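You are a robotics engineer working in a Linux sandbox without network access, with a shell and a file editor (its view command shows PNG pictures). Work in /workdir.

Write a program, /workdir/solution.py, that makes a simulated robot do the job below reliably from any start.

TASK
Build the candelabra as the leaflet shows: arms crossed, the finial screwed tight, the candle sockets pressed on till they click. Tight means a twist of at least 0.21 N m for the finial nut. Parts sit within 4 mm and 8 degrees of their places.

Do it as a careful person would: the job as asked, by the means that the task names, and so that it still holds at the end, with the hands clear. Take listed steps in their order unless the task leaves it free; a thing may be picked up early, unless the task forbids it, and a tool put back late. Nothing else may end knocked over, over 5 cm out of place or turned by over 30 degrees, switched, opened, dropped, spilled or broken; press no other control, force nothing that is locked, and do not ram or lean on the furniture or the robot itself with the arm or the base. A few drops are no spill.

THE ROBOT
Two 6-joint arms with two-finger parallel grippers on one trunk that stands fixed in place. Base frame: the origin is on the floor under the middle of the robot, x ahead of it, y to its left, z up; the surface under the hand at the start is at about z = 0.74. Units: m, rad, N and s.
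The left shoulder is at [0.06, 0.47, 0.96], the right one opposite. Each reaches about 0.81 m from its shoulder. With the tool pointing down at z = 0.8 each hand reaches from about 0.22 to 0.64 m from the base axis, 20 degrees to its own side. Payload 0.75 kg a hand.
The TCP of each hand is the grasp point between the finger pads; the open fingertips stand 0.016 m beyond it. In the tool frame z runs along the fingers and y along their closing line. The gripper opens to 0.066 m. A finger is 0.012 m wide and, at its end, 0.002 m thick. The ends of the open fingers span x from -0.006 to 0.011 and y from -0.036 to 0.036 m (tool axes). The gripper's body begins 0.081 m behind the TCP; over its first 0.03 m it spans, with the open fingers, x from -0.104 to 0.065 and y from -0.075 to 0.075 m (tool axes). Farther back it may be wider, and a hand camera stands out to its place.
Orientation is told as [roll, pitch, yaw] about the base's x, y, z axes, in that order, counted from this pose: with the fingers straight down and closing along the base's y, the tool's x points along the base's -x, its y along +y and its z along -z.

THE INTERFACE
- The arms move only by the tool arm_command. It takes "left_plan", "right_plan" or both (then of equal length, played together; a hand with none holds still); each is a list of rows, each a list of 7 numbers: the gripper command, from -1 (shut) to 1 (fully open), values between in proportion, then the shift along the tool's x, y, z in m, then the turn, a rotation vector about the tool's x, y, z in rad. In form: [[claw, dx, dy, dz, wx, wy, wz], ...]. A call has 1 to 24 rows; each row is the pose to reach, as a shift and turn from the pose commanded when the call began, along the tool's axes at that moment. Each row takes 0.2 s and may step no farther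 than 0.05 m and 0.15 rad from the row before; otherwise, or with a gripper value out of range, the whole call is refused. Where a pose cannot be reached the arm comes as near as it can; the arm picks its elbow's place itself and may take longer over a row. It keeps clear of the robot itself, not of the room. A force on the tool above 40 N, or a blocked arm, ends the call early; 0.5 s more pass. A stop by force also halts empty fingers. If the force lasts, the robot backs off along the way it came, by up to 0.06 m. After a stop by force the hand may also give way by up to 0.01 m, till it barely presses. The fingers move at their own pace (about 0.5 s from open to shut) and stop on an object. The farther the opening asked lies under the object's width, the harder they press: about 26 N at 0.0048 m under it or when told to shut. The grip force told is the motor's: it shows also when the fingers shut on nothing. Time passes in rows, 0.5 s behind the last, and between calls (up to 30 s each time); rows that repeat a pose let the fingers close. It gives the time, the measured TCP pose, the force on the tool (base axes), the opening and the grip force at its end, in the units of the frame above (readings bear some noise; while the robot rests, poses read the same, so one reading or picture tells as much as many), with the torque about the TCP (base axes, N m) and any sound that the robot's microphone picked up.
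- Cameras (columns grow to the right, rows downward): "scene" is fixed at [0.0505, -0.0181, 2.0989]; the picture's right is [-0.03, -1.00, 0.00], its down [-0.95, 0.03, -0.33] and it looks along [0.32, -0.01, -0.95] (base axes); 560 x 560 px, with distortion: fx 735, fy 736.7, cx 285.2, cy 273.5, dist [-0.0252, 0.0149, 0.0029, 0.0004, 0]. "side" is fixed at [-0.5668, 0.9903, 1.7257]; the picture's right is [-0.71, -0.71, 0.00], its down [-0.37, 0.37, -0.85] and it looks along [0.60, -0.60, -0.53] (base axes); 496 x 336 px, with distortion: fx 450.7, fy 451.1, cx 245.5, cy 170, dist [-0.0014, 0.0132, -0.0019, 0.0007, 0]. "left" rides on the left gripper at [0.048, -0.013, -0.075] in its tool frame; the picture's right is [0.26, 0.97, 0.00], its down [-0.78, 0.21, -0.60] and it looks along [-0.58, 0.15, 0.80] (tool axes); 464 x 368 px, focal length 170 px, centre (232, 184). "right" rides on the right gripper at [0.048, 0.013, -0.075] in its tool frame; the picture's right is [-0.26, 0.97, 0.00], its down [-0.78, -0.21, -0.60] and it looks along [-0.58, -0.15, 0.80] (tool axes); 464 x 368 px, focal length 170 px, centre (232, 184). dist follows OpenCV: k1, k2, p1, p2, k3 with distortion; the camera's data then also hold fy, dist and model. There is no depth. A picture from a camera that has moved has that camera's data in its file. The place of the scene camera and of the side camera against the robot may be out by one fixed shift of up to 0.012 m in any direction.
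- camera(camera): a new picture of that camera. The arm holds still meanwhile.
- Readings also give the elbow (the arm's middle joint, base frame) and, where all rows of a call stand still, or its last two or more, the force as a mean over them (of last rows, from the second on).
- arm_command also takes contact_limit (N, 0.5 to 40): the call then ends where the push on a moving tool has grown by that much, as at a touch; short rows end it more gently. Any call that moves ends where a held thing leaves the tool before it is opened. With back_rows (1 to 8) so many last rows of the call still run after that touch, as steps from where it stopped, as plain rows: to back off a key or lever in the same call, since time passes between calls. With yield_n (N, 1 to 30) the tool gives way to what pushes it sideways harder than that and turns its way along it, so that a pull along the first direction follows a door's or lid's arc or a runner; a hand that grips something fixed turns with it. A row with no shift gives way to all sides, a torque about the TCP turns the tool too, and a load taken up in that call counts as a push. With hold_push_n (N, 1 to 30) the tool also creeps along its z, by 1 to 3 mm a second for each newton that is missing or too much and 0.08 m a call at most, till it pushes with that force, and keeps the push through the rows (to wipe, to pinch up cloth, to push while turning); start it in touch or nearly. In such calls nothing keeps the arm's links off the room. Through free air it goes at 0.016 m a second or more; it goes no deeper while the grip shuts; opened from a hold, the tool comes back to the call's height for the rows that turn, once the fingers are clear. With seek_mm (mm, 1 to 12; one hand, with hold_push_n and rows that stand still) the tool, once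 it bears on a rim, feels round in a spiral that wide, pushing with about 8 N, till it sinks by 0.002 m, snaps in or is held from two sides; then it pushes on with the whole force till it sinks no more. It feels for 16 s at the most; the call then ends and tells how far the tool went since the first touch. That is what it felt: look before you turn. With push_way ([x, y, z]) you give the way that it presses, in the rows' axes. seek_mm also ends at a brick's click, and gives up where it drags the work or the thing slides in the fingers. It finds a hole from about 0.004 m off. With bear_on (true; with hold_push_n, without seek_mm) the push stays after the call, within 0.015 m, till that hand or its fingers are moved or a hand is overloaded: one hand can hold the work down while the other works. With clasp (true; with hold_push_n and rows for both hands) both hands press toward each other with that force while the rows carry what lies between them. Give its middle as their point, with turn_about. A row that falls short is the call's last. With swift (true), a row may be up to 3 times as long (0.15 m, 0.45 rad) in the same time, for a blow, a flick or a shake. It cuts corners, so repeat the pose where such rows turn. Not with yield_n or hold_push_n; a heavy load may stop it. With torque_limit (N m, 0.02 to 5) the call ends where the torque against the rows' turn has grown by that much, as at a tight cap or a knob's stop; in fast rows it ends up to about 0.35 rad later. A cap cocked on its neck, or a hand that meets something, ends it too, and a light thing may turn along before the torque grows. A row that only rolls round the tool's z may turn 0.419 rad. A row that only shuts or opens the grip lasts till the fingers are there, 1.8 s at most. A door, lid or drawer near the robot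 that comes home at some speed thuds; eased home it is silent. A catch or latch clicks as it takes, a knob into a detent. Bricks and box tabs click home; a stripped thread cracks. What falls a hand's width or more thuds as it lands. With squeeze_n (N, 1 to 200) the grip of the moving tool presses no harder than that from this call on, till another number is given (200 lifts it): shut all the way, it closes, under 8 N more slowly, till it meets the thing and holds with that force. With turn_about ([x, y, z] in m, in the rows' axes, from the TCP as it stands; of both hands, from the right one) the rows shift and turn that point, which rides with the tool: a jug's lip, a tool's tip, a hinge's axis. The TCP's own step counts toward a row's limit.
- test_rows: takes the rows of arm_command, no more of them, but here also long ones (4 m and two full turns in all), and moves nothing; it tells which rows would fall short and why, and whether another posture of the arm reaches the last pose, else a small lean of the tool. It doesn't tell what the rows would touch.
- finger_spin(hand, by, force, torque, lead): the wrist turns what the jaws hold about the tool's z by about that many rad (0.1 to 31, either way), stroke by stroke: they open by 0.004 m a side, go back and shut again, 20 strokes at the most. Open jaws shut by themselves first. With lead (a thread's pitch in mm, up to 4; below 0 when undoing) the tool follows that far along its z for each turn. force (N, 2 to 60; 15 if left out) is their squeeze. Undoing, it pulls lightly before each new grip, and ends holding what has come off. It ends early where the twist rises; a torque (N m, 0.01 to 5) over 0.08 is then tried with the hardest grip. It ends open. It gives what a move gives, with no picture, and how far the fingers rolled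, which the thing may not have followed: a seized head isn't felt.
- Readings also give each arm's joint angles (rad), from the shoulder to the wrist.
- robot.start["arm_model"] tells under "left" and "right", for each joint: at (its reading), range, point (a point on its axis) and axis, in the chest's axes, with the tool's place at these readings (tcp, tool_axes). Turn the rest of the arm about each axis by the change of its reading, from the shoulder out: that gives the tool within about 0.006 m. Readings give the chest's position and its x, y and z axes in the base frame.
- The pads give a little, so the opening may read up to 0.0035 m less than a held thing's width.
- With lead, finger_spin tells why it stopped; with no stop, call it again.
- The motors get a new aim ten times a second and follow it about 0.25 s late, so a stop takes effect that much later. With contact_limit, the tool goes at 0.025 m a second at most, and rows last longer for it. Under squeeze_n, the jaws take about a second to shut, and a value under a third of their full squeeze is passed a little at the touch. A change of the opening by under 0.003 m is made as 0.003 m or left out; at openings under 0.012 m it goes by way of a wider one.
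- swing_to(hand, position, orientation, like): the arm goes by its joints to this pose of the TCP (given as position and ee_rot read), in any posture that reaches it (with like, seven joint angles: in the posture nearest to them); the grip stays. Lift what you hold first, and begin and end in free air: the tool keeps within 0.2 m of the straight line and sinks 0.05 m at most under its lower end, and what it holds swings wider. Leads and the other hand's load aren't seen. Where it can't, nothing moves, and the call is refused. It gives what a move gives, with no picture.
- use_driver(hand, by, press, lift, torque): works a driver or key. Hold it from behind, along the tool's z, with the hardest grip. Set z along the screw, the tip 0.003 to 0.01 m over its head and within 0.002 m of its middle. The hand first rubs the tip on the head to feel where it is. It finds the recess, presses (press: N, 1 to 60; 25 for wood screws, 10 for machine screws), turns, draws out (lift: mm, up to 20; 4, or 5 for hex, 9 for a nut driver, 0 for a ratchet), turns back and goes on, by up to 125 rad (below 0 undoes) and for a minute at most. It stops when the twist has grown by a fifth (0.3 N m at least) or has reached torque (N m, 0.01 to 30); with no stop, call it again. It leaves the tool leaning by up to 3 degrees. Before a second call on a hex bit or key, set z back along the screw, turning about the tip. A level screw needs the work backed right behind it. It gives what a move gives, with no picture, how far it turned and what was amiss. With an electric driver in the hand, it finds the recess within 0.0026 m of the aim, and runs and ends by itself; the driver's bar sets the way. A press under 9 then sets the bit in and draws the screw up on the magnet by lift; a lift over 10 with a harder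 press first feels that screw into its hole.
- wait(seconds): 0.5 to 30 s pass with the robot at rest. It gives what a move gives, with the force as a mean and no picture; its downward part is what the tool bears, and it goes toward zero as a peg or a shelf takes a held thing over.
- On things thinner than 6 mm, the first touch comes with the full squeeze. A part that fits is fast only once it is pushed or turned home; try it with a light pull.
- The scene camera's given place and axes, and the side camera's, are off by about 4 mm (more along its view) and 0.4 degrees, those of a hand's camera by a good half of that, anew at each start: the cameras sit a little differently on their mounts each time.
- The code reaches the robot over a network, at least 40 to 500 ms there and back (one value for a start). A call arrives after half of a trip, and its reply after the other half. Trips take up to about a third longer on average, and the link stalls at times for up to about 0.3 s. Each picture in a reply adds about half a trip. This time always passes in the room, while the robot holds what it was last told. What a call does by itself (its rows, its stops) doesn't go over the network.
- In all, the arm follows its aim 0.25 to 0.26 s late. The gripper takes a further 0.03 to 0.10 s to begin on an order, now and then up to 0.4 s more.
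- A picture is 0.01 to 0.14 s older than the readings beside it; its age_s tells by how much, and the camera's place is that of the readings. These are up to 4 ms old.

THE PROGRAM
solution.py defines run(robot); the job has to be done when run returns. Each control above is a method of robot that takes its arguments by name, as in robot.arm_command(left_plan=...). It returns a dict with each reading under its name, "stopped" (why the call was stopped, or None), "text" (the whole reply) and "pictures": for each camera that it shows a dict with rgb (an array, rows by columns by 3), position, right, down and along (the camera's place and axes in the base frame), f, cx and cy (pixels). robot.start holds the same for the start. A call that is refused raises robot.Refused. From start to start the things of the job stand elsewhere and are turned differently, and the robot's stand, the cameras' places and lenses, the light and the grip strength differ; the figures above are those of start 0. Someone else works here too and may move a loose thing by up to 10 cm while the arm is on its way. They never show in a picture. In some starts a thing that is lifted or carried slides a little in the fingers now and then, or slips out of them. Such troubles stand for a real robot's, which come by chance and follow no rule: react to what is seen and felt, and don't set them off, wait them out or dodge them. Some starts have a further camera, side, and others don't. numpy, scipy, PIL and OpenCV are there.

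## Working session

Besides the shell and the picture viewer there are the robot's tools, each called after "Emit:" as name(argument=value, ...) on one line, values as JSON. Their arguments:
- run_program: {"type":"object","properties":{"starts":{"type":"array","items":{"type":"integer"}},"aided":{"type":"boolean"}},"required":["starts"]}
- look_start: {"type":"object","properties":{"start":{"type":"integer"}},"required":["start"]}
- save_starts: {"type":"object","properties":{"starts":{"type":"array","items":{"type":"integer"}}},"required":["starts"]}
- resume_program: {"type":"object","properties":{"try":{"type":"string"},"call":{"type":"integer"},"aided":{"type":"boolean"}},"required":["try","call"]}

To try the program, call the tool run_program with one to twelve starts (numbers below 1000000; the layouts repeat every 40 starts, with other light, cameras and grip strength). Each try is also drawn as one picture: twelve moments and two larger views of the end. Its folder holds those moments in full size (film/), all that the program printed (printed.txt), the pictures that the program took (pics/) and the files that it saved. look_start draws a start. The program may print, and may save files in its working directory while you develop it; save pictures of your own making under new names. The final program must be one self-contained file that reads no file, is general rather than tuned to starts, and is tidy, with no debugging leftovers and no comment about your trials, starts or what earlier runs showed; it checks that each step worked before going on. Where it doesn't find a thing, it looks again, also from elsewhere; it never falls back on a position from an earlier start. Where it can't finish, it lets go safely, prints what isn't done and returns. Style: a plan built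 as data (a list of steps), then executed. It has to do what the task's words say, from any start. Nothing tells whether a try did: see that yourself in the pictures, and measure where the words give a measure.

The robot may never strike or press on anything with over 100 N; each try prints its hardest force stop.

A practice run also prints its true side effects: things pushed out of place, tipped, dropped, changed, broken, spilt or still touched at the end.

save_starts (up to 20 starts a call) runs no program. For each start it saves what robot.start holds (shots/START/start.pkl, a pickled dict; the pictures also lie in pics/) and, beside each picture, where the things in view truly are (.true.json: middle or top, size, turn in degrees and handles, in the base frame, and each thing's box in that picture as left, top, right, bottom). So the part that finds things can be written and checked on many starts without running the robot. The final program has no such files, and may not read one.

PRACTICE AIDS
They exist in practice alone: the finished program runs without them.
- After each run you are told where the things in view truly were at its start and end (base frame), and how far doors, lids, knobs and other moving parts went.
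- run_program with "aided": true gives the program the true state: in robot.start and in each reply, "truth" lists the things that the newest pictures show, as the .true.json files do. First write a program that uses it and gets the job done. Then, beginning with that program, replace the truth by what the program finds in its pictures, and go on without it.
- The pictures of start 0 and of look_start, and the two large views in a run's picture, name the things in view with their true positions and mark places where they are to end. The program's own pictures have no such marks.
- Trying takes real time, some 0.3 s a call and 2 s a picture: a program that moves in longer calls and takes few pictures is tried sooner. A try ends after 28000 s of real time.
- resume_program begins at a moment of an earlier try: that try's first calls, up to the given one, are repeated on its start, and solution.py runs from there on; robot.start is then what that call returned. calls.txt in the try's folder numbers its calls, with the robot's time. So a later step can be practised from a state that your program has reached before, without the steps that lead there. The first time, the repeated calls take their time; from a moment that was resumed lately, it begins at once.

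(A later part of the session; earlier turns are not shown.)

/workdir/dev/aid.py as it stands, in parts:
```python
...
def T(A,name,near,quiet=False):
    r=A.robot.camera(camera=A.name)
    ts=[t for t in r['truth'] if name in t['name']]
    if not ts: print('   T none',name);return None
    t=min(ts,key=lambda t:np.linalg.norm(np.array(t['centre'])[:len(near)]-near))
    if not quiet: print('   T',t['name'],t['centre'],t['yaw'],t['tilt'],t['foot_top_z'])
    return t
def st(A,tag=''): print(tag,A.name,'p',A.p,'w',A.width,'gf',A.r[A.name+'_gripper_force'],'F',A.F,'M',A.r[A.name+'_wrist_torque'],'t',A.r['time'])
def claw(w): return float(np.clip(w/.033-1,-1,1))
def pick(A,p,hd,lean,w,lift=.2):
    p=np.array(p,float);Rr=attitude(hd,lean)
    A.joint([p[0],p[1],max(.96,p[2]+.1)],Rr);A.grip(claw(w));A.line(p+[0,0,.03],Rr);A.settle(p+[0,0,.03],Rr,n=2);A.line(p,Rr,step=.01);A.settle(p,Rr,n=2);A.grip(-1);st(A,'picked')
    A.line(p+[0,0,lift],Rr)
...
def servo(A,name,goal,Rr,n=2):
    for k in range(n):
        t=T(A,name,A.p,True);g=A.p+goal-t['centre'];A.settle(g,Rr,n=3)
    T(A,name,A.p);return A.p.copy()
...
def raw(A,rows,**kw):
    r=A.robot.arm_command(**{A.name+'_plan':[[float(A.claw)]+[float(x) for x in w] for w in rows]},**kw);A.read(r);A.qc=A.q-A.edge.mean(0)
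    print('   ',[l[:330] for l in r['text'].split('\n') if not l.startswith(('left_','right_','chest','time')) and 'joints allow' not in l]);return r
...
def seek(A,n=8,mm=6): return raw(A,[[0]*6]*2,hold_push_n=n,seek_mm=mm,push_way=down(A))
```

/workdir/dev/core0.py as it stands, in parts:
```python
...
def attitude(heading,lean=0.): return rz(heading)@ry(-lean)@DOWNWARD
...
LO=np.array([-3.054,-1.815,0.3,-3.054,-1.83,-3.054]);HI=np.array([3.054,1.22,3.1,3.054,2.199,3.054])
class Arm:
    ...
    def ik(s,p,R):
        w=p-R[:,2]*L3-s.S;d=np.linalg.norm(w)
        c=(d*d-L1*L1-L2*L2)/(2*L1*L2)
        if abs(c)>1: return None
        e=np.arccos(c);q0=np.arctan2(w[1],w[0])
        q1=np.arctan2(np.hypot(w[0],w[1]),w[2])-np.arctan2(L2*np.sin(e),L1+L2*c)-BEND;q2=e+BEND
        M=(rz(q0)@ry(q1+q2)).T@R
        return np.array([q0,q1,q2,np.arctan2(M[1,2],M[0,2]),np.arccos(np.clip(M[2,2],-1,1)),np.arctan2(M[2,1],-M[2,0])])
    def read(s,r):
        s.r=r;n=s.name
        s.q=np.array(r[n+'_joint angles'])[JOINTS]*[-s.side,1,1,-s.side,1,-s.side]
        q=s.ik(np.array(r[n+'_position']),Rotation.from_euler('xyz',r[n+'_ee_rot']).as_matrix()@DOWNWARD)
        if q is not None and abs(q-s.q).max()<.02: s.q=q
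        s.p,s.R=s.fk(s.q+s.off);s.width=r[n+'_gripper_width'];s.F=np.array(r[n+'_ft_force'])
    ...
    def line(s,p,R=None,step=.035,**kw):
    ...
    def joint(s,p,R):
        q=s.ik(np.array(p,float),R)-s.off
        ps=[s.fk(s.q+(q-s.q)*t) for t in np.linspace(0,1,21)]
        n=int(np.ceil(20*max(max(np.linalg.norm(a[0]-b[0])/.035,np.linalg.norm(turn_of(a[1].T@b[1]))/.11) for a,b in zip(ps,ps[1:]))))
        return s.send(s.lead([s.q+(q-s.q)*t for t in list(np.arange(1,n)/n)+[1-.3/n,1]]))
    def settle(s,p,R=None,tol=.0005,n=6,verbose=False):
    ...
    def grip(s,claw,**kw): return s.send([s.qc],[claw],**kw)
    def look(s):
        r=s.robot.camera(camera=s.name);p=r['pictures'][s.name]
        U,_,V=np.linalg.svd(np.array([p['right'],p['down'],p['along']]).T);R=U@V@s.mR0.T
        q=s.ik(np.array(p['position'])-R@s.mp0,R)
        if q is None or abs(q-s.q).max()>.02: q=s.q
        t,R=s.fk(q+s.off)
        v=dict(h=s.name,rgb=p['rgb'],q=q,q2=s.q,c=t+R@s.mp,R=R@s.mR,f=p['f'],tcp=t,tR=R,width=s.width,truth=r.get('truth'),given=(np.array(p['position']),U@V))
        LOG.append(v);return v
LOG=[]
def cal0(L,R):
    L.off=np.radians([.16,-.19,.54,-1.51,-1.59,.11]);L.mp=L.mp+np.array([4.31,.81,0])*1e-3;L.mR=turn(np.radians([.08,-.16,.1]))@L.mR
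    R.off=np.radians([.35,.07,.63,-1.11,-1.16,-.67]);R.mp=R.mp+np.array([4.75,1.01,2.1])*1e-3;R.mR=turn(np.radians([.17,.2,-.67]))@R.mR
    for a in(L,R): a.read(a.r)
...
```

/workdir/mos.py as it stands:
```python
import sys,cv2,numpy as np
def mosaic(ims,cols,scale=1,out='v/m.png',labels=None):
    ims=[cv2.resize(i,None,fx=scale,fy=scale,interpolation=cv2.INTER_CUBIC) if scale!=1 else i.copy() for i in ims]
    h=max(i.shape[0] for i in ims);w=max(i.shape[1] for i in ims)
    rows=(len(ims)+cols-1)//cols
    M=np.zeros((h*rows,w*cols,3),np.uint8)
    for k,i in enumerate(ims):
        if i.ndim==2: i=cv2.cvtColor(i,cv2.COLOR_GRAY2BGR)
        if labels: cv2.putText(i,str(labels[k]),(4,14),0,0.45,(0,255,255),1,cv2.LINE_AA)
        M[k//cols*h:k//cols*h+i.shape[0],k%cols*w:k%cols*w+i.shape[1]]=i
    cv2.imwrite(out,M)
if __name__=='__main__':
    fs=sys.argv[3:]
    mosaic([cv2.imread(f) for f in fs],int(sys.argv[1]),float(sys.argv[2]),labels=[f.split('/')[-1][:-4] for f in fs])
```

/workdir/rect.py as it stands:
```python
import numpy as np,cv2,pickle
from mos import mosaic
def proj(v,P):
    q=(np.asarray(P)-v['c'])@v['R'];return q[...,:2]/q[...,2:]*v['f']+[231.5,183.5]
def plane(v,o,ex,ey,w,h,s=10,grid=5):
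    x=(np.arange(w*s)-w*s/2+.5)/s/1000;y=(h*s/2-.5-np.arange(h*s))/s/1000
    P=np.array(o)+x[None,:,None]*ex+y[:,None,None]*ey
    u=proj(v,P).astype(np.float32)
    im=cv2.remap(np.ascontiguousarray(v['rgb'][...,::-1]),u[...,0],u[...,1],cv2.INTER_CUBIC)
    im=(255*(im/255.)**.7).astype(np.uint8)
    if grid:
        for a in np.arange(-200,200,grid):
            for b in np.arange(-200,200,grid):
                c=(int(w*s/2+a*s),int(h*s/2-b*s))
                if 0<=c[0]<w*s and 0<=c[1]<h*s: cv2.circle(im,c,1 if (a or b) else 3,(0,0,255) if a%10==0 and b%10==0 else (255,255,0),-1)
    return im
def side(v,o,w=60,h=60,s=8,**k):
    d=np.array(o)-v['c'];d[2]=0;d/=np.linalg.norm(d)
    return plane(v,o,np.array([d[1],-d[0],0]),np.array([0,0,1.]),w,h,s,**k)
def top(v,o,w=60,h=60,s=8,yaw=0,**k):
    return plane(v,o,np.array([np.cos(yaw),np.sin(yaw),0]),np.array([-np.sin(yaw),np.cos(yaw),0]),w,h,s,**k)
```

View /workdir/v/m.png

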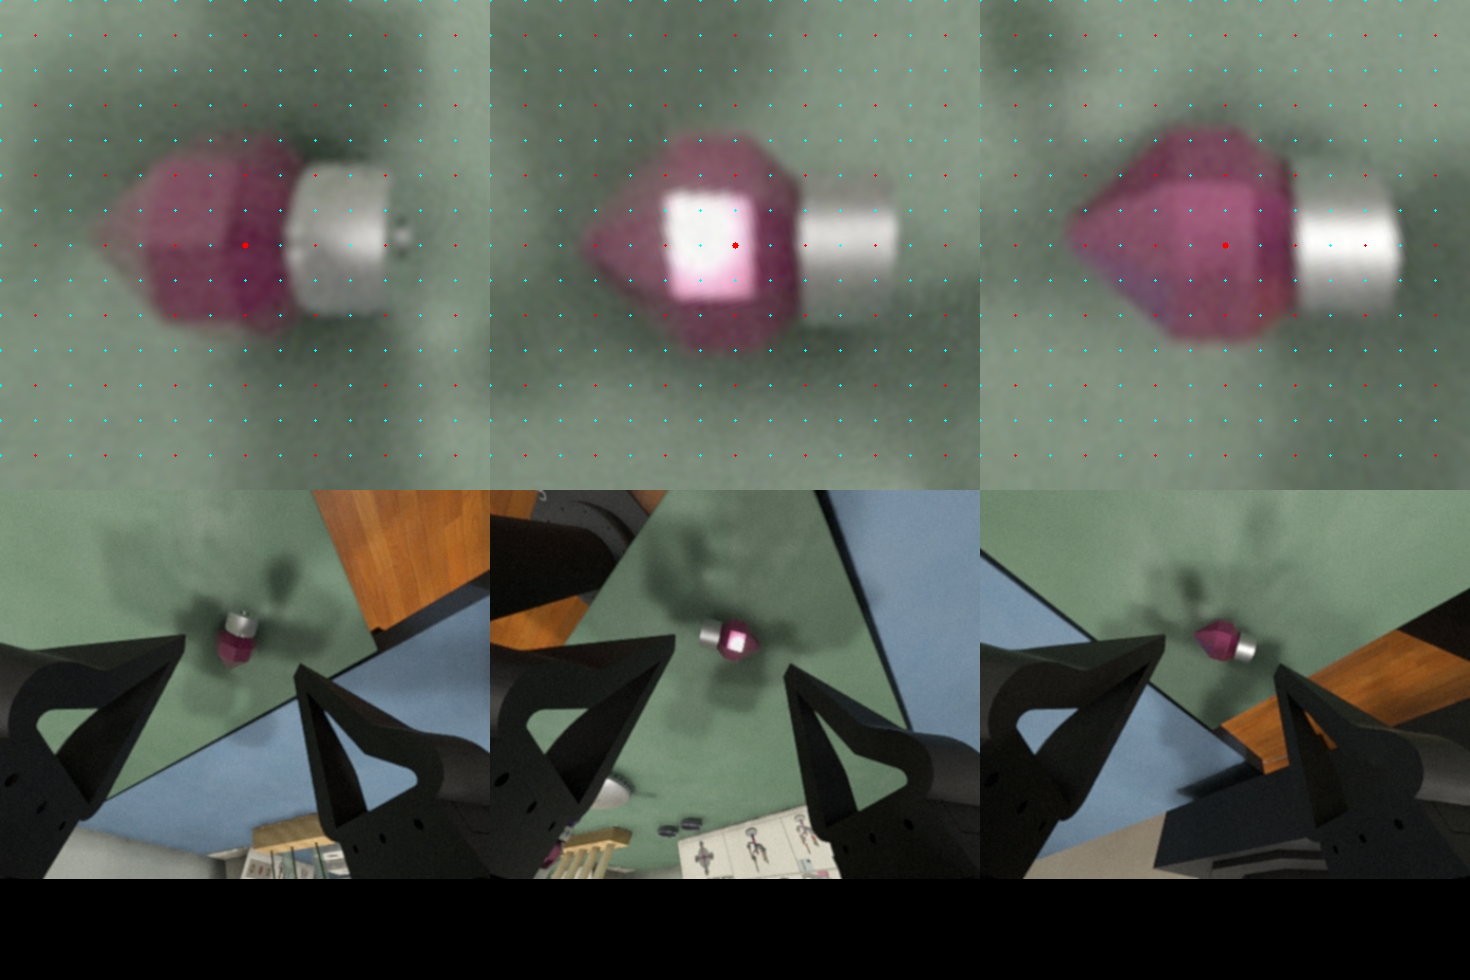

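```bash
cd /workdir; cat >> dev/aid.py <<'EOF'
def comfy(A,p,lean,hds=np.arange(-3.1,3.14,.1)):
    best=None
    for h in hds:
        q=A.ik(np.array(p,float),attitude(h,lean))
        if q is None or not((q>LO+.1)&(q<HI-.1)).all() or q[4]<.4 or q[2]<.55: continue
        c=abs(q[4]-1.1)+.3*abs(q[3])+.3*abs(q[5])+abs(q[2]-1.5)*.5
        if best is None or c<best[0]: best=(c,h,q)
    print('comfy',best);return best[1]
EOF
cat > dev/e11.py <<'EOF'
def run(robot):
  try:
    L=Arm(robot,'left');R=Arm(robot,'right');cal0(L,R)
    foot=np.array([.374,.009,.74])
    a=np.radians(-145);u=np.array([np.cos(a),np.sin(a),0])
    f=np.array([.331,.359,.755])-u*.0025
    lam=np.radians(48);Rr=attitude(a,lam);p=f-Rr[:,2]*.005
    print(L.ik(p,Rr))
    pick(L,p,a,lam,.055,lift=.1);T(L,'finial',L.p)
    g=np.array([.38,.28,.7645]);h=comfy(L,g,lam-np.pi/2);Rr=attitude(h,lam-np.pi/2);p=g-Rr[:,2]*.005
    L.joint(p+[0,0,.1],Rr);L.line(p+[0,0,.012],Rr);L.settle(p+[0,0,.012],Rr,n=2);T(L,'finial',L.p);L.look()
    L.line(p-[0,0,.002],Rr,step=.003);st(L,'put');T(L,'finial',L.p)
    L.grip(claw(.05));T(L,'finial',L.p);L.line(L.p+[0,0,.1]);t=T(L,'finial',L.p)
    h=np.radians(t['yaw'])%(np.pi/4)-np.pi/4
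    pick(L,[*t['centre'][:2],.768],h,0,.05,lift=.2);T(L,'finial',L.p);L.look()
    Rr=attitude(h,0);g=np.array([foot[0],foot[1],.909+.022+.005])
    L.joint(g+[0,0,.03],Rr);L.line(g,Rr);g=servo(L,'finial',g,Rr,2);L.look()
    seek(L,6,4);st(L,'seek');T(L,'finial',L.p);L.look()
  finally:
    pickle.dump(LOG,open('log.pkl','wb'))
EOF
cat dev/core0.py dev/aid.py dev/e11.py > solution.py; tail -1 runs/015_start0/calls.txt
```

```text
197 282.9 s arm_command
```

Emit:
resume_program(try="015_start0", call=197, aided=true)

```text
start 0: the program ran to its end; ended at 354 s after 51 calls; force stops 0; side effects: cb finial is still touched; picture: runs/016_start0/film.png
truly, at the start (base frame, m): candelabra foot middle [0.476, -0.028, 0.824], turned 102.0 degrees; faceted bead middle [0.638, 0.089, 0.754], turned 77.0 degrees; gem spacer middle [0.512, 0.29, 0.746], turned 156.0 degrees; faceted bead middle [0.577, 0.242, 0.754], turned 170.0 degrees; candelabra arm middle [0.465, 0.136, 0.763], turned 2.0 degrees; faceted bead middle [0.325, 0.05, 0.754], turned 138.0 degrees; candelabra arm middle [0.401, 0.219, 0.763], turned 10.0 degrees; drip ring middle [0.337, -0.157, 0.747], turned -95.0 degrees; taper candle middle [0.538, -0.201, 0.8], turned -102.0 degrees; drip ring middle [0.609, -0.083, 0.747], turned -5.0 degrees; taper candle middle [0.527, -0.252, 0.8], turned -102.0 degrees; drip ring middle [0.317, -0.032, 0.747], turned 162.0 degrees; taper candle middle [0.516, -0.303, 0.8], turned -102.0 degrees; drip ring middle [0.61, 0.0, 0.747], turned 157.0 degrees; taper candle middle [0.505, -0.353, 0.8], turned -102.0 degrees; finial nut middle [0.331, 0.359, 0.755], turned -145.0 degrees
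truly, at the end (base frame, m): candelabra foot middle [0.374, 0.009, 0.824], turned 105.0 degrees; faceted bead middle [0.373, 0.009, 0.871], turned 49.0 degrees; gem spacer middle [0.374, 0.008, 0.808], turned 122.0 degrees; faceted bead middle [0.374, 0.008, 0.829], turned 137.0 degrees; candelabra arm middle [0.374, 0.009, 0.866], turned -74.0 degrees; faceted bead middle [0.373, 0.008, 0.788], turned 149.0 degrees; candelabra arm middle [0.374, 0.008, 0.908], turned 19.0 degrees; drip ring middle [0.337, -0.157, 0.747], turned -95.0 degrees; taper candle middle [0.538, -0.201, 0.8], turned -102.0 degrees; drip ring middle [0.609, -0.083, 0.747], turned -5.0 degrees; taper candle middle [0.527, -0.252, 0.8], turned -102.0 degrees; drip ring middle [0.42, -0.221, 0.747], turned 138.0 degrees; taper candle middle [0.516, -0.303, 0.8], turned -102.0 degrees; drip ring middle [0.61, 0.0, 0.747], turned 157.0 degrees; taper candle middle [0.505, -0.353, 0.8], turned -102.0 degrees; finial nut middle [0.374, 0.007, 0.928], turned -125.0 degrees
[-0.056   0.7139  1.8775 -0.4969  1.3025  2.7996]
picked left p [0.3341 0.363  0.7585] w 0.0283 gf 25.6 F [ 1.4 -0.6  1.3] M [0.05, 0.0, -0.04] t 303.2
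   T finial nut [0.329, 0.363, 0.859] -71.0 89 [0.843, 0.875]
comfy (np.float64(0.5988159207133678), np.float64(-1.9999999999999991), array([-0.8671,  0.6753,  1.8452,  0.7404,  1.116 ,  0.6269]))
   T finial nut [0.377, 0.28, 0.773] -110.0 0 [0.751, 0.795]
put left p [0.3817 0.2736 0.7711] w 0.0281 gf 26.0 F [-1.4  1.7  0.6] M [0.09, 0.02, 0.04] t 315.3
   T finial nut [0.381, 0.276, 0.765] -110.0 1 [0.742, 0.787]
   T finial nut [0.381, 0.276, 0.762] -110.0 0 [0.74, 0.784]
   T finial nut [0.381, 0.276, 0.762] -110.0 0 [0.74, 0.784]
picked left p [0.3798 0.2764 0.7665] w 0.0283 gf 26.3 F [ 1.9 -0.1  3.3] M [0.05, 0.08, -0.03] t 331.6
   T finial nut [0.383, 0.275, 0.972] -109.0 1 [0.95, 0.994]
   T finial nut [0.374, 0.007, 0.945] -113.0 1 [0.922, 0.967]
    ['the left tool went since the first touch: [-0.0037, 0.0026, -0.0066]', 'stops so far: 1, the hardest at 51 N', 'stopped in row 2 (left hand): it sank and bears again, or is held from two sides; the commanded pose is now the measured one']
seek left p [0.3692 0.0081 0.9281] w 0.0253 gf 26.5 F [-0.4  2.2  2.1] M [-0.07, 0.02, 0.01] t 353.8
   T finial nut [0.374, 0.007, 0.928] -125.0 6 [0.904, 0.952]
```

```bash
cd /workdir; python3 - <<'EOF'
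from rect import *
L=pickle.load(open('runs/016_start0/log.pkl','rb'))
ims=[cv2.resize(v['rgb'][40:260,130:350,::-1],None,fx=2,fy=2,interpolation=cv2.INTER_CUBIC) for v in L]
mosaic(ims,4,1)
EOF
tail -8 runs/016_start0/calls.txt; ls runs/016_start0/pics | tail -12
```

```text
241 342.1 s arm_command
242 343.0 s arm_command
243 344.0 s arm_command
244 344.1 s camera
245 344.4 s camera
246 353.8 s arm_command
247 354.0 s camera
248 354.3 s camera
276_left.json
276_left.png
281_left.json
281_left.png
285_left.json
285_left.png
286_left.json
286_left.png
288_left.json
288_left.png
289_left.json
289_left.png
```

View /workdir/v/m.png

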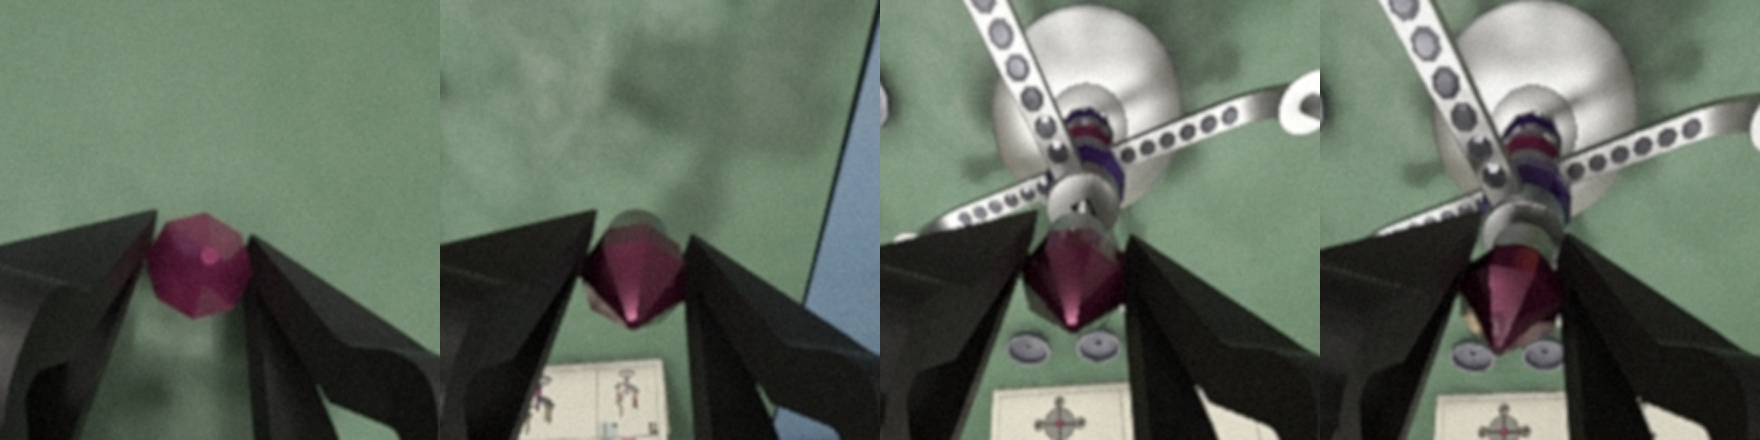

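```bash
cd /workdir; cat >> dev/aid.py <<'EOF'
def spin(A,**kw):
    r=A.robot.finger_spin(hand=A.name,**kw);A.read(r);A.qc=A.q-A.edge.mean(0);A.claw=claw(A.width)
    print('   ',[l[:400] for l in r['text'].split('\n') if not l.startswith(('left_','right_','chest','time')) and 'joints allow' not in l],[k for k in r if not k.startswith(('left_','right_','chest'))]);return r
EOF
cat > dev/e12.py <<'EOF'
def run(robot):
  try:
    L=Arm(robot,'left');R=Arm(robot,'right');cal0(L,R);L.claw=-1
    for k in range(6):
        r=spin(L,by=12,force=15,lead=.8,torque=.3);st(L,'spin');T(L,'finial',L.p);T(L,'foot',L.p);L.look()
  finally:
    pickle.dump(LOG,open('log.pkl','wb'))
EOF
cat dev/core0.py dev/aid.py dev/e12.py > solution.py
```

```text
(no output)
```

Emit:
resume_program(try="016_start0", call=248, aided=true)

```text
start 0: the program ran to its end; ended at 606 s after 24 calls; force stops 0; side effects: none; picture: runs/017_start0/film.png
truly, at the start (base frame, m): candelabra foot middle [0.476, -0.028, 0.824], turned 102.0 degrees; faceted bead middle [0.638, 0.089, 0.754], turned 77.0 degrees; gem spacer middle [0.512, 0.29, 0.746], turned 156.0 degrees; faceted bead middle [0.577, 0.242, 0.754], turned 170.0 degrees; candelabra arm middle [0.465, 0.136, 0.763], turned 2.0 degrees; faceted bead middle [0.325, 0.05, 0.754], turned 138.0 degrees; candelabra arm middle [0.401, 0.219, 0.763], turned 10.0 degrees; drip ring middle [0.337, -0.157, 0.747], turned -95.0 degrees; taper candle middle [0.538, -0.201, 0.8], turned -102.0 degrees; drip ring middle [0.609, -0.083, 0.747], turned -5.0 degrees; taper candle middle [0.527, -0.252, 0.8], turned -102.0 degrees; drip ring middle [0.317, -0.032, 0.747], turned 162.0 degrees; taper candle middle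 [0.516, -0.303, 0.8], turned -102.0 degrees; drip ring middle [0.61, 0.0, 0.747], turned 157.0 degrees; taper candle middle [0.505, -0.353, 0.8], turned -102.0 degrees; finial nut middle [0.331, 0.359, 0.755], turned -145.0 degrees
truly, at the end (base frame, m): candelabra foot middle [0.374, 0.014, 0.824], turned 115.0 degrees; faceted bead middle [0.374, 0.013, 0.871], turned 62.0 degrees; gem spacer middle [0.373, 0.013, 0.808], turned 132.0 degrees; faceted bead middle [0.374, 0.013, 0.829], turned 147.0 degrees; candelabra arm middle [0.374, 0.014, 0.866], turned -64.0 degrees; faceted bead middle [0.373, 0.013, 0.788], turned 159.0 degrees; candelabra arm middle [0.374, 0.014, 0.908], turned 29.0 degrees; drip ring middle [0.337, -0.157, 0.747], turned -95.0 degrees; taper candle middle [0.538, -0.201, 0.8], turned -102.0 degrees; drip ring middle [0.609, -0.083, 0.747], turned -5.0 degrees; taper candle middle [0.527, -0.252, 0.8], turned -102.0 degrees; drip ring middle [0.42, -0.221, 0.747], turned 138.0 degrees; taper candle middle [0.516, -0.303, 0.8], turned -102.0 degrees; drip ring middle [0.61, 0.0, 0.747], turned 157.0 degrees; taper candle middle [0.505, -0.353, 0.8], turned -102.0 degrees; finial nut middle [0.374, 0.014, 0.926], turned 165.0 degrees
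 0.2] M [0.01, -0.01, -0.02] t 418.3
   T finial nut [0.374, 0.009, 0.927] -8.0 0 [0.905, 0.949]
   T candelabra foot [0.374, 0.009, 0.824] 105.0 0 [0.74, 0.909]
    ['stops so far: 1, the hardest at 51 N', 'fingers rolled: 2.897', 'strokes: 7', 'stopped: it turns too hard, or the strokes slip, at about 0.22 N m'] ['stopped', 'text', 'time', 'stops so far', 'fingers rolled', 'strokes', 'truth', 'pictures']
spin left p [0.3761 0.0088 0.9033] w 0.0658 gf 0.1 F [ 3.1 -4.3  0.7] M [0.06, 0.01, 0.04] t 525.5
   T finial nut [0.376, 0.009, 0.926] 154.0 0 [0.904, 0.948]
   T candelabra foot [0.376, 0.009, 0.824] 104.0 0 [0.74, 0.909]
    ['stops so far: 1, the hardest at 51 N', 'fingers rolled: 0.192', 'strokes: 2', 'stopped: the twist at the wrist rose to the torque asked for'] ['stopped', 'text', 'time', 'stops so far', 'fingers rolled', 'strokes', 'truth', 'pictures']
spin left p [0.3783 0.0108 0.9061] w 0.0658 gf 0.1 F [ 1.2 -1.3  0.1] M [0.0, 0.06, 0.02] t 563.5
   T finial nut [0.374, 0.013, 0.926] 172.0 0 [0.904, 0.948]
   T candelabra foot [0.374, 0.013, 0.824] 122.0 0 [0.74, 0.909]
    ['stops so far: 1, the hardest at 51 N', 'fingers rolled: 0.07', 'strokes: 2', 'stopped: the twist at the wrist rose to the torque asked for'] ['stopped', 'text', 'time', 'stops so far', 'fingers rolled', 'strokes', 'truth', 'pictures']
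spin left p [0.3781 0.011  0.9053] w 0.0458 gf 0.0 F [ 0.1 -0.9 -1.1] M [-0.02, 0.05, 0.0] t 577.9
   T finial nut [0.374, 0.013, 0.926] 169.0 0 [0.904, 0.948]
   T candelabra foot [0.374, 0.013, 0.824] 119.0 0 [0.74, 0.909]
    ['stops so far: 1, the hardest at 51 N', 'fingers rolled: 0.0', 'strokes: 2', 'stopped: the twist at the wrist rose to the torque asked for'] ['stopped', 'text', 'time', 'stops so far', 'fingers rolled', 'strokes', 'truth', 'pictures']
spin left p [0.3782 0.011  0.9046] w 0.0458 gf 0.0 F [ 1.2 -0.9  0.3] M [0.01, 0.03, 0.02] t 591.7
   T finial nut [0.374, 0.013, 0.926] 167.0 0 [0.904, 0.948]
   T candelabra foot [0.374, 0.013, 0.824] 117.0 0 [0.74, 0.909]
    ['stops so far: 1, the hardest at 51 N', 'fingers rolled: 0.052', 'strokes: 2', 'stopped: the twist at the wrist rose to the torque asked for'] ['stopped', 'text', 'time', 'stops so far', 'fingers rolled', 'strokes', 'truth', 'pictures']
spin left p [0.378  0.0111 0.9041] w 0.0458 gf 0.0 F [ 0.4 -0.9  0.3] M [-0.02, 0.05, 0.01] t 605.4
   T finial nut [0.374, 0.014, 0.926] 165.0 0 [0.904, 0.948]
   T candelabra foot [0.374, 0.014, 0.824] 115.0 0 [0.74, 0.909]
```

```bash
cd /workdir; cut -c1-400 runs/017_start0/printed.txt | head -4; python3 - <<'EOF'
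from rect import *
L=pickle.load(open('runs/017_start0/log.pkl','rb'))
ims=[cv2.resize(v['rgb'][20:260,110:350,::-1],None,fx=2,fy=2,interpolation=cv2.INTER_CUBIC) for v in L[:3]]
mosaic(ims,4,1)
EOF
```

```text
    ['stops so far: 1, the hardest at 51 N', 'fingers rolled: 4.608', 'strokes: 4'] ['stopped', 'text', 'time', 'stops so far', 'fingers rolled', 'strokes', 'truth', 'pictures']
spin left p [0.37   0.0042 0.9144] w 0.066 gf 0.1 F [-0.5  1.1  0.2] M [0.01, -0.01, -0.02] t 418.3
   T finial nut [0.374, 0.009, 0.927] -8.0 0 [0.905, 0.949]
   T candelabra foot [0.374, 0.009, 0.824] 105.0 0 [0.74, 0.909]
```

View /workdir/v/m.png

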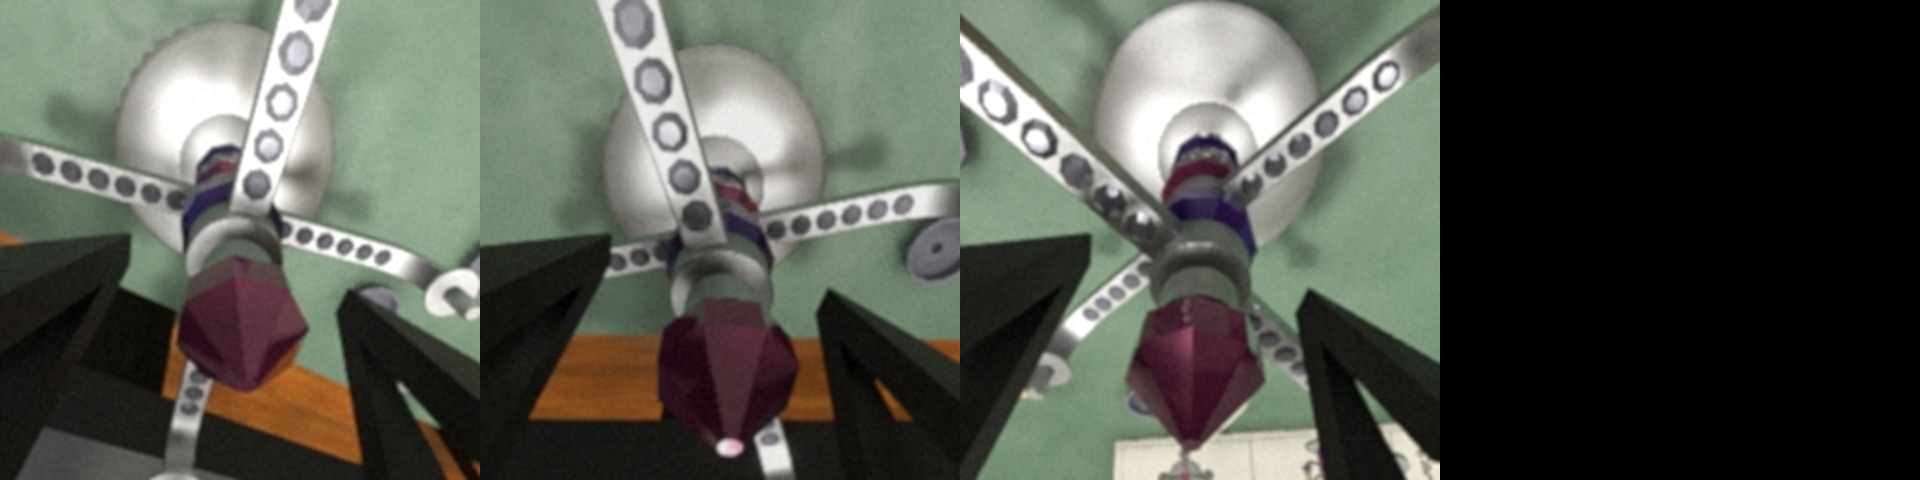

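```bash
cd /workdir; cat >> dev/aid.py <<'EOF'
def roll(A,by,step=.4,**kw):
    n=int(np.ceil(abs(by)/step));q0=A.q[5]
    r=A.robot.arm_command(**{A.name+'_plan':[[float(A.claw),0,0,0,0,0,float(by*(i+1)/n)] for i in range(n)]},**kw);A.read(r);A.qc=A.qc.copy();A.qc[5]=A.q[5]
    if r['stopped'] or 'hold_push_n' in kw: A.qc=A.q-A.edge.mean(0)
    print('   roll',round(A.q[5]-q0,3),r['stopped'],A.p,A.width,A.F,A.r[A.name+'_wrist_torque'],r['time']);return r
EOF
cat > dev/e13.py <<'EOF'
def run(robot):
  try:
    L=Arm(robot,'left');R=Arm(robot,'right');cal0(L,R);L.claw=-1
    print(L.q);roll(L,-2.7-L.q[5]);L.qc[5]=L.q[5]
    foot=np.array([.374,.009,.74]);Rr=attitude(np.arctan2(-L.R[1,0],-L.R[0,0]))
    g=servo(L,'finial',foot+[.0015,0,.169+.022+.004],Rr,2)
    raw(L,[[0]*6]*10,hold_push_n=3);st(L,'touch');T(L,'finial',L.p)
    for k in range(9):
        r=roll(L,2.7-L.q[5],.3,torque_limit=.15,**(dict(hold_push_n=3) if k==0 else {}));t=T(L,'finial',L.p)
        if r['stopped'] and k>1: break
        L.grip(claw(.042));roll(L,-2.7-L.q[5]);T(L,'finial',L.p)
        g=np.array([*foot[:2],t['centre'][2]+.004]);L.settle(g,attitude(np.arctan2(-L.R[1,0],-L.R[0,0])),n=2,tol=.0015)
        L.grip(-1);st(L,'regrip')
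    for k in range(8):
        roll(L,.04);T(L,'finial',L.p);T(L,'foot',L.p)
  finally:
    pickle.dump(LOG,open('log.pkl','wb'))
EOF
cat dev/core0.py dev/aid.py dev/e13.py > solution.py
```

```text
(no output)
```

Emit:
resume_program(try="016_start0", call=245, aided=true)

```text
start 0: the program crashed; ended at 379 s after 25 calls; force stops 0; side effects: cb finial on the floor; picture: runs/018_start0/film.png
truly, at the start (base frame, m): candelabra foot middle [0.476, -0.028, 0.824], turned 102.0 degrees; faceted bead middle [0.638, 0.089, 0.754], turned 77.0 degrees; gem spacer middle [0.512, 0.29, 0.746], turned 156.0 degrees; faceted bead middle [0.577, 0.242, 0.754], turned 170.0 degrees; candelabra arm middle [0.465, 0.136, 0.763], turned 2.0 degrees; faceted bead middle [0.325, 0.05, 0.754], turned 138.0 degrees; candelabra arm middle [0.401, 0.219, 0.763], turned 10.0 degrees; drip ring middle [0.337, -0.157, 0.747], turned -95.0 degrees; taper candle middle [0.538, -0.201, 0.8], turned -102.0 degrees; drip ring middle [0.609, -0.083, 0.747], turned -5.0 degrees; taper candle middle [0.527, -0.252, 0.8], turned -102.0 degrees; drip ring middle [0.317, -0.032, 0.747], turned 162.0 degrees; taper candle middle [0.516, -0.303, 0.8], turned -102.0 degrees; drip ring middle [0.61, 0.0, 0.747], turned 157.0 degrees; taper candle middle [0.505, -0.353, 0.8], turned -102.0 degrees; finial nut middle [0.331, 0.359, 0.755], turned -145.0 degrees
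truly, at the end (base frame, m): candelabra foot middle [0.374, 0.009, 0.824], turned 105.0 degrees; faceted bead middle [0.373, 0.009, 0.871], turned 49.0 degrees; gem spacer middle [0.374, 0.008, 0.808], turned 122.0 degrees; faceted bead middle [0.374, 0.008, 0.829], turned 137.0 degrees; candelabra arm middle [0.374, 0.009, 0.866], turned -74.0 degrees; faceted bead middle [0.373, 0.008, 0.788], turned 149.0 degrees; candelabra arm middle [0.374, 0.008, 0.908], turned 19.0 degrees; drip ring middle [0.337, -0.157, 0.747], turned -95.0 degrees; taper candle middle [0.538, -0.201, 0.8], turned -102.0 degrees; drip ring middle [0.609, -0.083, 0.747], turned -5.0 degrees; taper candle middle [0.527, -0.252, 0.8], turned -102.0 degrees; drip ring middle [0.42, -0.221, 0.747], turned 138.0 degrees; taper candle middle [0.516, -0.303, 0.8], turned -102.0 degrees; drip ring middle [0.61, 0.0, 0.747], turned 157.0 degrees; taper candle middle [0.505, -0.353, 0.8], turned -102.0 degrees; finial nut middle [-0.187, 0.554, 0.014], turned 30.0 degrees
[-0.9801  0.8075  0.6802  0.0241  1.6651 -0.625 ]
   roll -2.073 None [0.372  0.0051 0.9505] 0.0278 [ 3.4 -4.5 -0.1] [0.06, 0.04, 0.0] 346.6
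   T finial nut [0.375, 0.011, 0.934] 5.0 1 [0.912, 0.956]
    ['stops so far: 1, the hardest at 51 N']
touch left p [0.3786 0.0054 0.9344] w 0.0276 gf 26.1 F [ 2.4 -2.3 10.5] M [0.1, 0.1, 0.01] t 355.8
   T finial nut [0.375, 0.011, 0.931] 4.0 1 [0.908, 0.954]
   roll 5.379 None [0.3767 0.0036 0.9345] 0.0274 [ 2.5 -3.8  4.9] [0.06, 0.07, 0.02] 360.4
   T finial nut [0.37, 0.008, 0.931] 55.0 2 [0.908, 0.954]
   roll -5.385 None [0.3768 0.0053 0.9297] 0.0423 [-1.2  1.9 -0.3] [-0.04, -0.05, 0.02] 366.1
   T finial nut [-0.187, 0.554, 0.014] 30.0 90 [-0.006, 0.033]
regrip left p [0.3742 0.0095 0.9356] w 0.0 gf 20.3 F [ 3.7 -6.5  0.2] M [0.04, 0.08, -0.01] t 369.2
   roll 5.393 None [0.3743 0.0101 0.9362] 0.0 [ 2.7 -4.9  0. ] [-0.01, -0.03, 0.01] 373.5
   T finial nut [-0.187, 0.554, 0.014] 30.0 90 [-0.006, 0.033]
   roll -5.389 None [0.3739 0.0104 0.9369] 0.0421 [ 4.2 -6.8  0.5] [0.07, 0.0, 0.0] 378.5
   T finial nut [-0.187, 0.554, 0.014] 30.0 90 [-0.006, 0.033]
Traceback (most recent call last):
  File "solution.py", line 166, in run
    g=np.array([*foot[:2],t['centre'][2]+.004]);L.settle(g,attitude(np.arctan2(-L.R[1,0],-L.R[0,0])),n=2,tol=.0015)
                                                ~~~~~~~~^^^^^^^^^^^^^^^^^^^^^^^^^^^^^^^^^^^^^^^^^^^^^^^^^^^^^^^^^^^
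  File "solution.py", line 80, in settle
    qt=s.ik(np.array(p,float),R)-s.off
       ~~~~~~~~~~~~~~~~~~~~~~~~~^~~~~~
TypeError: unsupported operand type(s) for -: 'NoneType' and 'float'
```

```bash
cd /workdir; cut -c1-220 $(ls -d runs/* | tail -1)/printed.txt | grep -v '^    \[' | head -44
```

```text
[-0.9801  0.8075  0.6802  0.0241  1.6651 -0.625 ]
   roll -2.073 None [0.372  0.0051 0.9505] 0.0278 [ 3.4 -4.5 -0.1] [0.06, 0.04, 0.0] 346.6
   T finial nut [0.375, 0.011, 0.934] 5.0 1 [0.912, 0.956]
touch left p [0.3786 0.0054 0.9344] w 0.0276 gf 26.1 F [ 2.4 -2.3 10.5] M [0.1, 0.1, 0.01] t 355.8
   T finial nut [0.375, 0.011, 0.931] 4.0 1 [0.908, 0.954]
   roll 5.379 None [0.3767 0.0036 0.9345] 0.0274 [ 2.5 -3.8  4.9] [0.06, 0.07, 0.02] 360.4
   T finial nut [0.37, 0.008, 0.931] 55.0 2 [0.908, 0.954]
   roll -5.385 None [0.3768 0.0053 0.9297] 0.0423 [-1.2  1.9 -0.3] [-0.04, -0.05, 0.02] 366.1
   T finial nut [-0.187, 0.554, 0.014] 30.0 90 [-0.006, 0.033]
regrip left p [0.3742 0.0095 0.9356] w 0.0 gf 20.3 F [ 3.7 -6.5  0.2] M [0.04, 0.08, -0.01] t 369.2
   roll 5.393 None [0.3743 0.0101 0.9362] 0.0 [ 2.7 -4.9  0. ] [-0.01, -0.03, 0.01] 373.5
   T finial nut [-0.187, 0.554, 0.014] 30.0 90 [-0.006, 0.033]
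   roll -5.389 None [0.3739 0.0104 0.9369] 0.0421 [ 4.2 -6.8  0.5] [0.07, 0.0, 0.0] 378.5
   T finial nut [-0.187, 0.554, 0.014] 30.0 90 [-0.006, 0.033]
Traceback (most recent call last):
  File "solution.py", line 166, in run
    g=np.array([*foot[:2],t['centre'][2]+.004]);L.settle(g,attitude(np.arctan2(-L.R[1,0],-L.R[0,0])),n=2,tol=.0015)
                                                ~~~~~~~~^^^^^^^^^^^^^^^^^^^^^^^^^^^^^^^^^^^^^^^^^^^^^^^^^^^^^^^^^^^
  File "solution.py", line 80, in settle
    qt=s.ik(np.array(p,float),R)-s.off
       ~~~~~~~~~~~~~~~~~~~~~~~~~^~~~~~
TypeError: unsupported operand type(s) for -: 'NoneType' and 'float'
```

```bash
cd /workdir; cat > dev/e13.py <<'EOF'
def run(robot):
  try:
    L=Arm(robot,'left');R=Arm(robot,'right');cal0(L,R);L.claw=-1
    foot=np.array([.374,.009,.74])
    for k in range(10):
        r=roll(L,2.7-L.q[5],.3,torque_limit=.15,**(dict(hold_push_n=3) if k==0 else {}));t=T(L,'finial',L.p)
        if r['stopped'] and k>1: break
        L.grip(claw(.042));roll(L,-2.7-L.q[5]);T(L,'finial',L.p)
        g=np.array([*foot[:2],t['centre'][2]+.004]);L.settle(g,attitude(np.arctan2(-L.R[1,0],-L.R[0,0])),n=2,tol=.0015)
        L.grip(-1);st(L,'regrip')
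    T(L,'foot',L.p)
    for k in range(12):
        r=robot.arm_command(left_plan=[[-1,0,0,0,0,0,.04]]*3);L.read(r);print(L.q[5],L.width,r['left_wrist_torque'],r['left_ft_force'],[k for k in r if 'sound' in k]);T(L,'finial',L.p)
    T(L,'foot',L.p)
  finally:
    pickle.dump(LOG,open('log.pkl','wb'))
EOF
cat dev/core0.py dev/aid.py dev/e13.py > solution.py
```

```text
(no output)
```

Emit:
resume_program(try="016_start0", call=248, aided=true)

```text
start 0: the program ran to its end; ended at 503 s after 104 calls; force stops 0; side effects: cb finial is still touched; picture: runs/019_start0/film.png
truly, at the start (base frame, m): candelabra foot middle [0.476, -0.028, 0.824], turned 102.0 degrees; faceted bead middle [0.638, 0.089, 0.754], turned 77.0 degrees; gem spacer middle [0.512, 0.29, 0.746], turned 156.0 degrees; faceted bead middle [0.577, 0.242, 0.754], turned 170.0 degrees; candelabra arm middle [0.465, 0.136, 0.763], turned 2.0 degrees; faceted bead middle [0.325, 0.05, 0.754], turned 138.0 degrees; candelabra arm middle [0.401, 0.219, 0.763], turned 10.0 degrees; drip ring middle [0.337, -0.157, 0.747], turned -95.0 degrees; taper candle middle [0.538, -0.201, 0.8], turned -102.0 degrees; drip ring middle [0.609, -0.083, 0.747], turned -5.0 degrees; taper candle middle [0.527, -0.252, 0.8], turned -102.0 degrees; drip ring middle [0.317, -0.032, 0.747], turned 162.0 degrees; taper candle middle [0.516, -0.303, 0.8], turned -102.0 degrees; drip ring middle [0.61, 0.0, 0.747], turned 157.0 degrees; taper candle middle [0.505, -0.353, 0.8], turned -102.0 degrees; finial nut middle [0.331, 0.359, 0.755], turned -145.0 degrees
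truly, at the end (base frame, m): candelabra foot middle [0.346, 0.006, 0.825], turned 24.0 degrees; faceted bead middle [0.346, 0.005, 0.871], turned -36.0 degrees; gem spacer middle [0.346, 0.005, 0.809], turned 40.0 degrees; faceted bead middle [0.345, 0.005, 0.829], turned 55.0 degrees; candelabra arm middle [0.346, 0.005, 0.866], turned -157.0 degrees; faceted bead middle [0.346, 0.006, 0.788], turned 67.0 degrees; candelabra arm middle [0.346, 0.006, 0.908], turned -68.0 degrees; drip ring middle [0.337, -0.157, 0.747], turned -95.0 degrees; taper candle middle [0.538, -0.201, 0.8], turned -102.0 degrees; drip ring middle [0.609, -0.083, 0.747], turned -5.0 degrees; taper candle middle [0.527, -0.252, 0.8], turned -102.0 degrees; drip ring middle [0.42, -0.221, 0.747], turned 138.0 degrees; taper candle middle [0.516, -0.303, 0.8], turned -102.0 degrees; drip ring middle [0.61, 0.0, 0.747], turned 157.0 degrees; taper candle middle [0.505, -0.353, 0.8], turned -102.0 degrees; finial nut middle [0.346, 0.006, 0.921], turned -62.0 degrees
.0156 0.9205] w 0.0244 gf 26.0 F [ 5.4 -1.7  4.4] M [0.0, 0.25, -0.01] t 455.0
   roll 5.362 None [0.3517 0.0013 0.9236] 0.0239 [-6.7  5.   6.2] [-0.09, 0.1, 0.07] 462.2
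   T finial nut [0.358, -0.002, 0.926] -10.0 4 [0.902, 0.949]
   roll -5.366 None [0.3711 0.0132 0.9219] 0.0423 [-2.4  4.   5.6] [-0.14, 0.11, -0.23] 467.1
   T finial nut [0.352, -0.014, 0.928] 89.0 6 [0.904, 0.951]
regrip left p [0.3706 0.008  0.9262] w 0.0 gf 20.3 F [ 1.8 -2.   1.4] M [0.03, 0.04, -0.07] t 470.9
   roll 5.357 None [0.3723 0.0069 0.9278] 0.0 [ 3.2 -2.6  0.7] [0.02, 0.01, -0.01] 476.0
   T finial nut [0.346, 0.006, 0.921] 122.0 0 [0.899, 0.943]
   roll -5.375 None [0.3865 0.0182 0.9349] 0.0414 [3.8 3.  1.5] [-0.07, 0.05, -0.07] 480.9
   T finial nut [0.347, 0.006, 0.921] -57.0 0 [0.899, 0.943]
regrip left p [0.3715 0.0056 0.9234] w 0.0 gf 19.1 F [ 5.7  3.8 11.7] M [0.06, 0.19, -0.07] t 484.0
   T candelabra foot [0.347, 0.006, 0.824] 24.0 0 [0.74, 0.909]
-2.6838559122221053 0.0 [0.08, 0.14, -0.04] [4.3, 3.9, 11.6] []
   T finial nut [0.347, 0.005, 0.921] -60.0 0 [0.899, 0.943]
-2.648287128401145 0.0 [0.03, 0.1, -0.03] [5.9, 2.1, 11.3] []
   T finial nut [0.347, 0.005, 0.921] -61.0 0 [0.899, 0.943]
-2.61130042956495 0.0 [-0.09, 0.05, 0.06] [4.5, 5.1, 7.7] []
   T finial nut [0.347, 0.005, 0.921] -61.0 0 [0.899, 0.943]
-2.576442637474153 0.0 [0.06, 0.1, 0.04] [9.1, -1.0, 10.3] []
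   T finial nut [0.346, 0.005, 0.921] -62.0 0 [0.899, 0.943]
-2.5362531747799326 0.0 [0.08, 0.09, 0.03] [8.0, -0.3, 8.5] []
   T finial nut [0.346, 0.005, 0.921] -62.0 0 [0.899, 0.943]
-2.4940596587994435 0.0 [0.09, 0.12, 0.06] [8.4, -0.6, 9.3] []
   T finial nut [0.346, 0.005, 0.921] -62.0 0 [0.899, 0.943]
-2.452547222379489 0.0 [0.07, 0.16, 0.03] [8.3, -2.2, 9.8] []
   T finial nut [0.346, 0.005, 0.921] -62.0 0 [0.899, 0.943]
-2.4134571342250384 0.0 [0.1, 0.13, 0.02] [8.9, -1.7, 10.5] []
   T finial nut [0.346, 0.005, 0.921] -62.0 0 [0.899, 0.943]
-2.3717731942942715 0.0 [0.06, 0.16, 0.02] [9.1, -2.0, 10.2] []
   T finial nut [0.346, 0.006, 0.921] -62.0 0 [0.899, 0.943]
-2.333352897400691 0.0 [0.05, 0.12, 0.08] [9.4, -2.2, 8.3] []
   T finial nut [0.346, 0.006, 0.921] -62.0 0 [0.899, 0.943]
-2.29608376205813 0.0 [0.07, 0.13, 0.04] [10.4, -3.7, 10.2] []
   T finial nut [0.346, 0.006, 0.921] -62.0 0 [0.899, 0.943]
-2.257462649632969 0.0 [-0.06, 0.08, 0.06] [6.1, 2.1, 6.4] []
   T finial nut [0.346, 0.006, 0.921] -62.0 0 [0.899, 0.943]
   T candelabra foot [0.346, 0.006, 0.825] 24.0 0 [0.74, 0.909]
```

```bash
cd /workdir; cut -c1-170 $(ls -d runs/* | tail -1)/printed.txt | grep -v '^    \[' | head -22
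```

```text
   roll 3.314 None [0.3794 0.0081 0.9288] 0.0248 [ 7.4 -9.7  5.2] [0.05, 0.04, 0.02] 357.5
   T finial nut [0.371, 0.012, 0.929] 44.0 7 [0.904, 0.953]
   roll -5.37 None [0.3702 0.0094 0.9217] 0.0419 [-0.5  0.1 -0.1] [0.06, 0.02, 0.0] 363.3
   T finial nut [0.374, 0.009, 0.927] 31.0 0 [0.905, 0.949]
regrip left p [0.3757 0.0106 0.932 ] w 0.0267 gf 25.6 F [-0.8  0.7  0.1] M [-0.07, -0.02, -0.01] t 366.4
   roll 5.364 None [0.3674 0.0067 0.9317] 0.0267 [-1.8  0.3  1.6] [0.09, 0.03, 0.05] 370.7
   T finial nut [0.368, 0.007, 0.926] 82.0 0 [0.904, 0.949]
   roll -5.381 None [0.3747 0.009  0.9322] 0.0416 [-0.5  0.3 -1.4] [-0.06, -0.04, 0.01] 375.5
   T finial nut [0.367, 0.007, 0.926] 88.0 0 [0.904, 0.948]
regrip left p [0.3694 0.0059 0.9284] w 0.0281 gf 26.0 F [-1.   0.7  0.2] M [-0.02, -0.05, 0.02] t 378.6
   roll 5.384 None [0.3696 0.0062 0.9277] 0.0281 [-0.7  0.  -0.2] [-0.06, 0.12, 0.04] 382.9
   T finial nut [0.367, 0.007, 0.925] 139.0 0 [0.903, 0.947]
   roll -5.387 None [0.3714 0.0069 0.9286] 0.0421 [-0.6  2.2 -1.1] [-0.05, -0.02, -0.02] 387.7
   T finial nut [0.367, 0.007, 0.925] 139.0 0 [0.903, 0.947]
regrip left p [0.3691 0.0108 0.9242] w 0.0265 gf 26.2 F [-3.9  0.6 -0.2] M [-0.06, -0.22, -0.02] t 390.9
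   roll 5.377 None [0.3648 0.0099 0.9249] 0.0262 [-5.1  5.2  0.8] [-0.01, -0.09, 0.05] 395.5
   T finial nut [0.367, 0.009, 0.926] -169.0 2 [0.903, 0.949]
   roll -5.37 None [0.3721 0.0118 0.9271] 0.0426 [ 0.9 -2.5  0.6] [0.11, 0.04, -0.02] 400.9
   T finial nut [0.363, 0.012, 0.925] -108.0 0 [0.903, 0.947]
regrip left p [0.3663 0.005  0.9285] w 0.0267 gf 25.8 F [-6.6  7.4 -3. ] M [-0.1, -0.18, -0.01] t 404.0
   roll 5.372 None [0.3821 0.014  0.9284] 0.0267 [ 4.2 -3.7  0.5] [0.08, 0.03, 0.01] 408.3
   T finial nut [0.376, 0.017, 0.925] -49.0 1 [0.902, 0.947]
```

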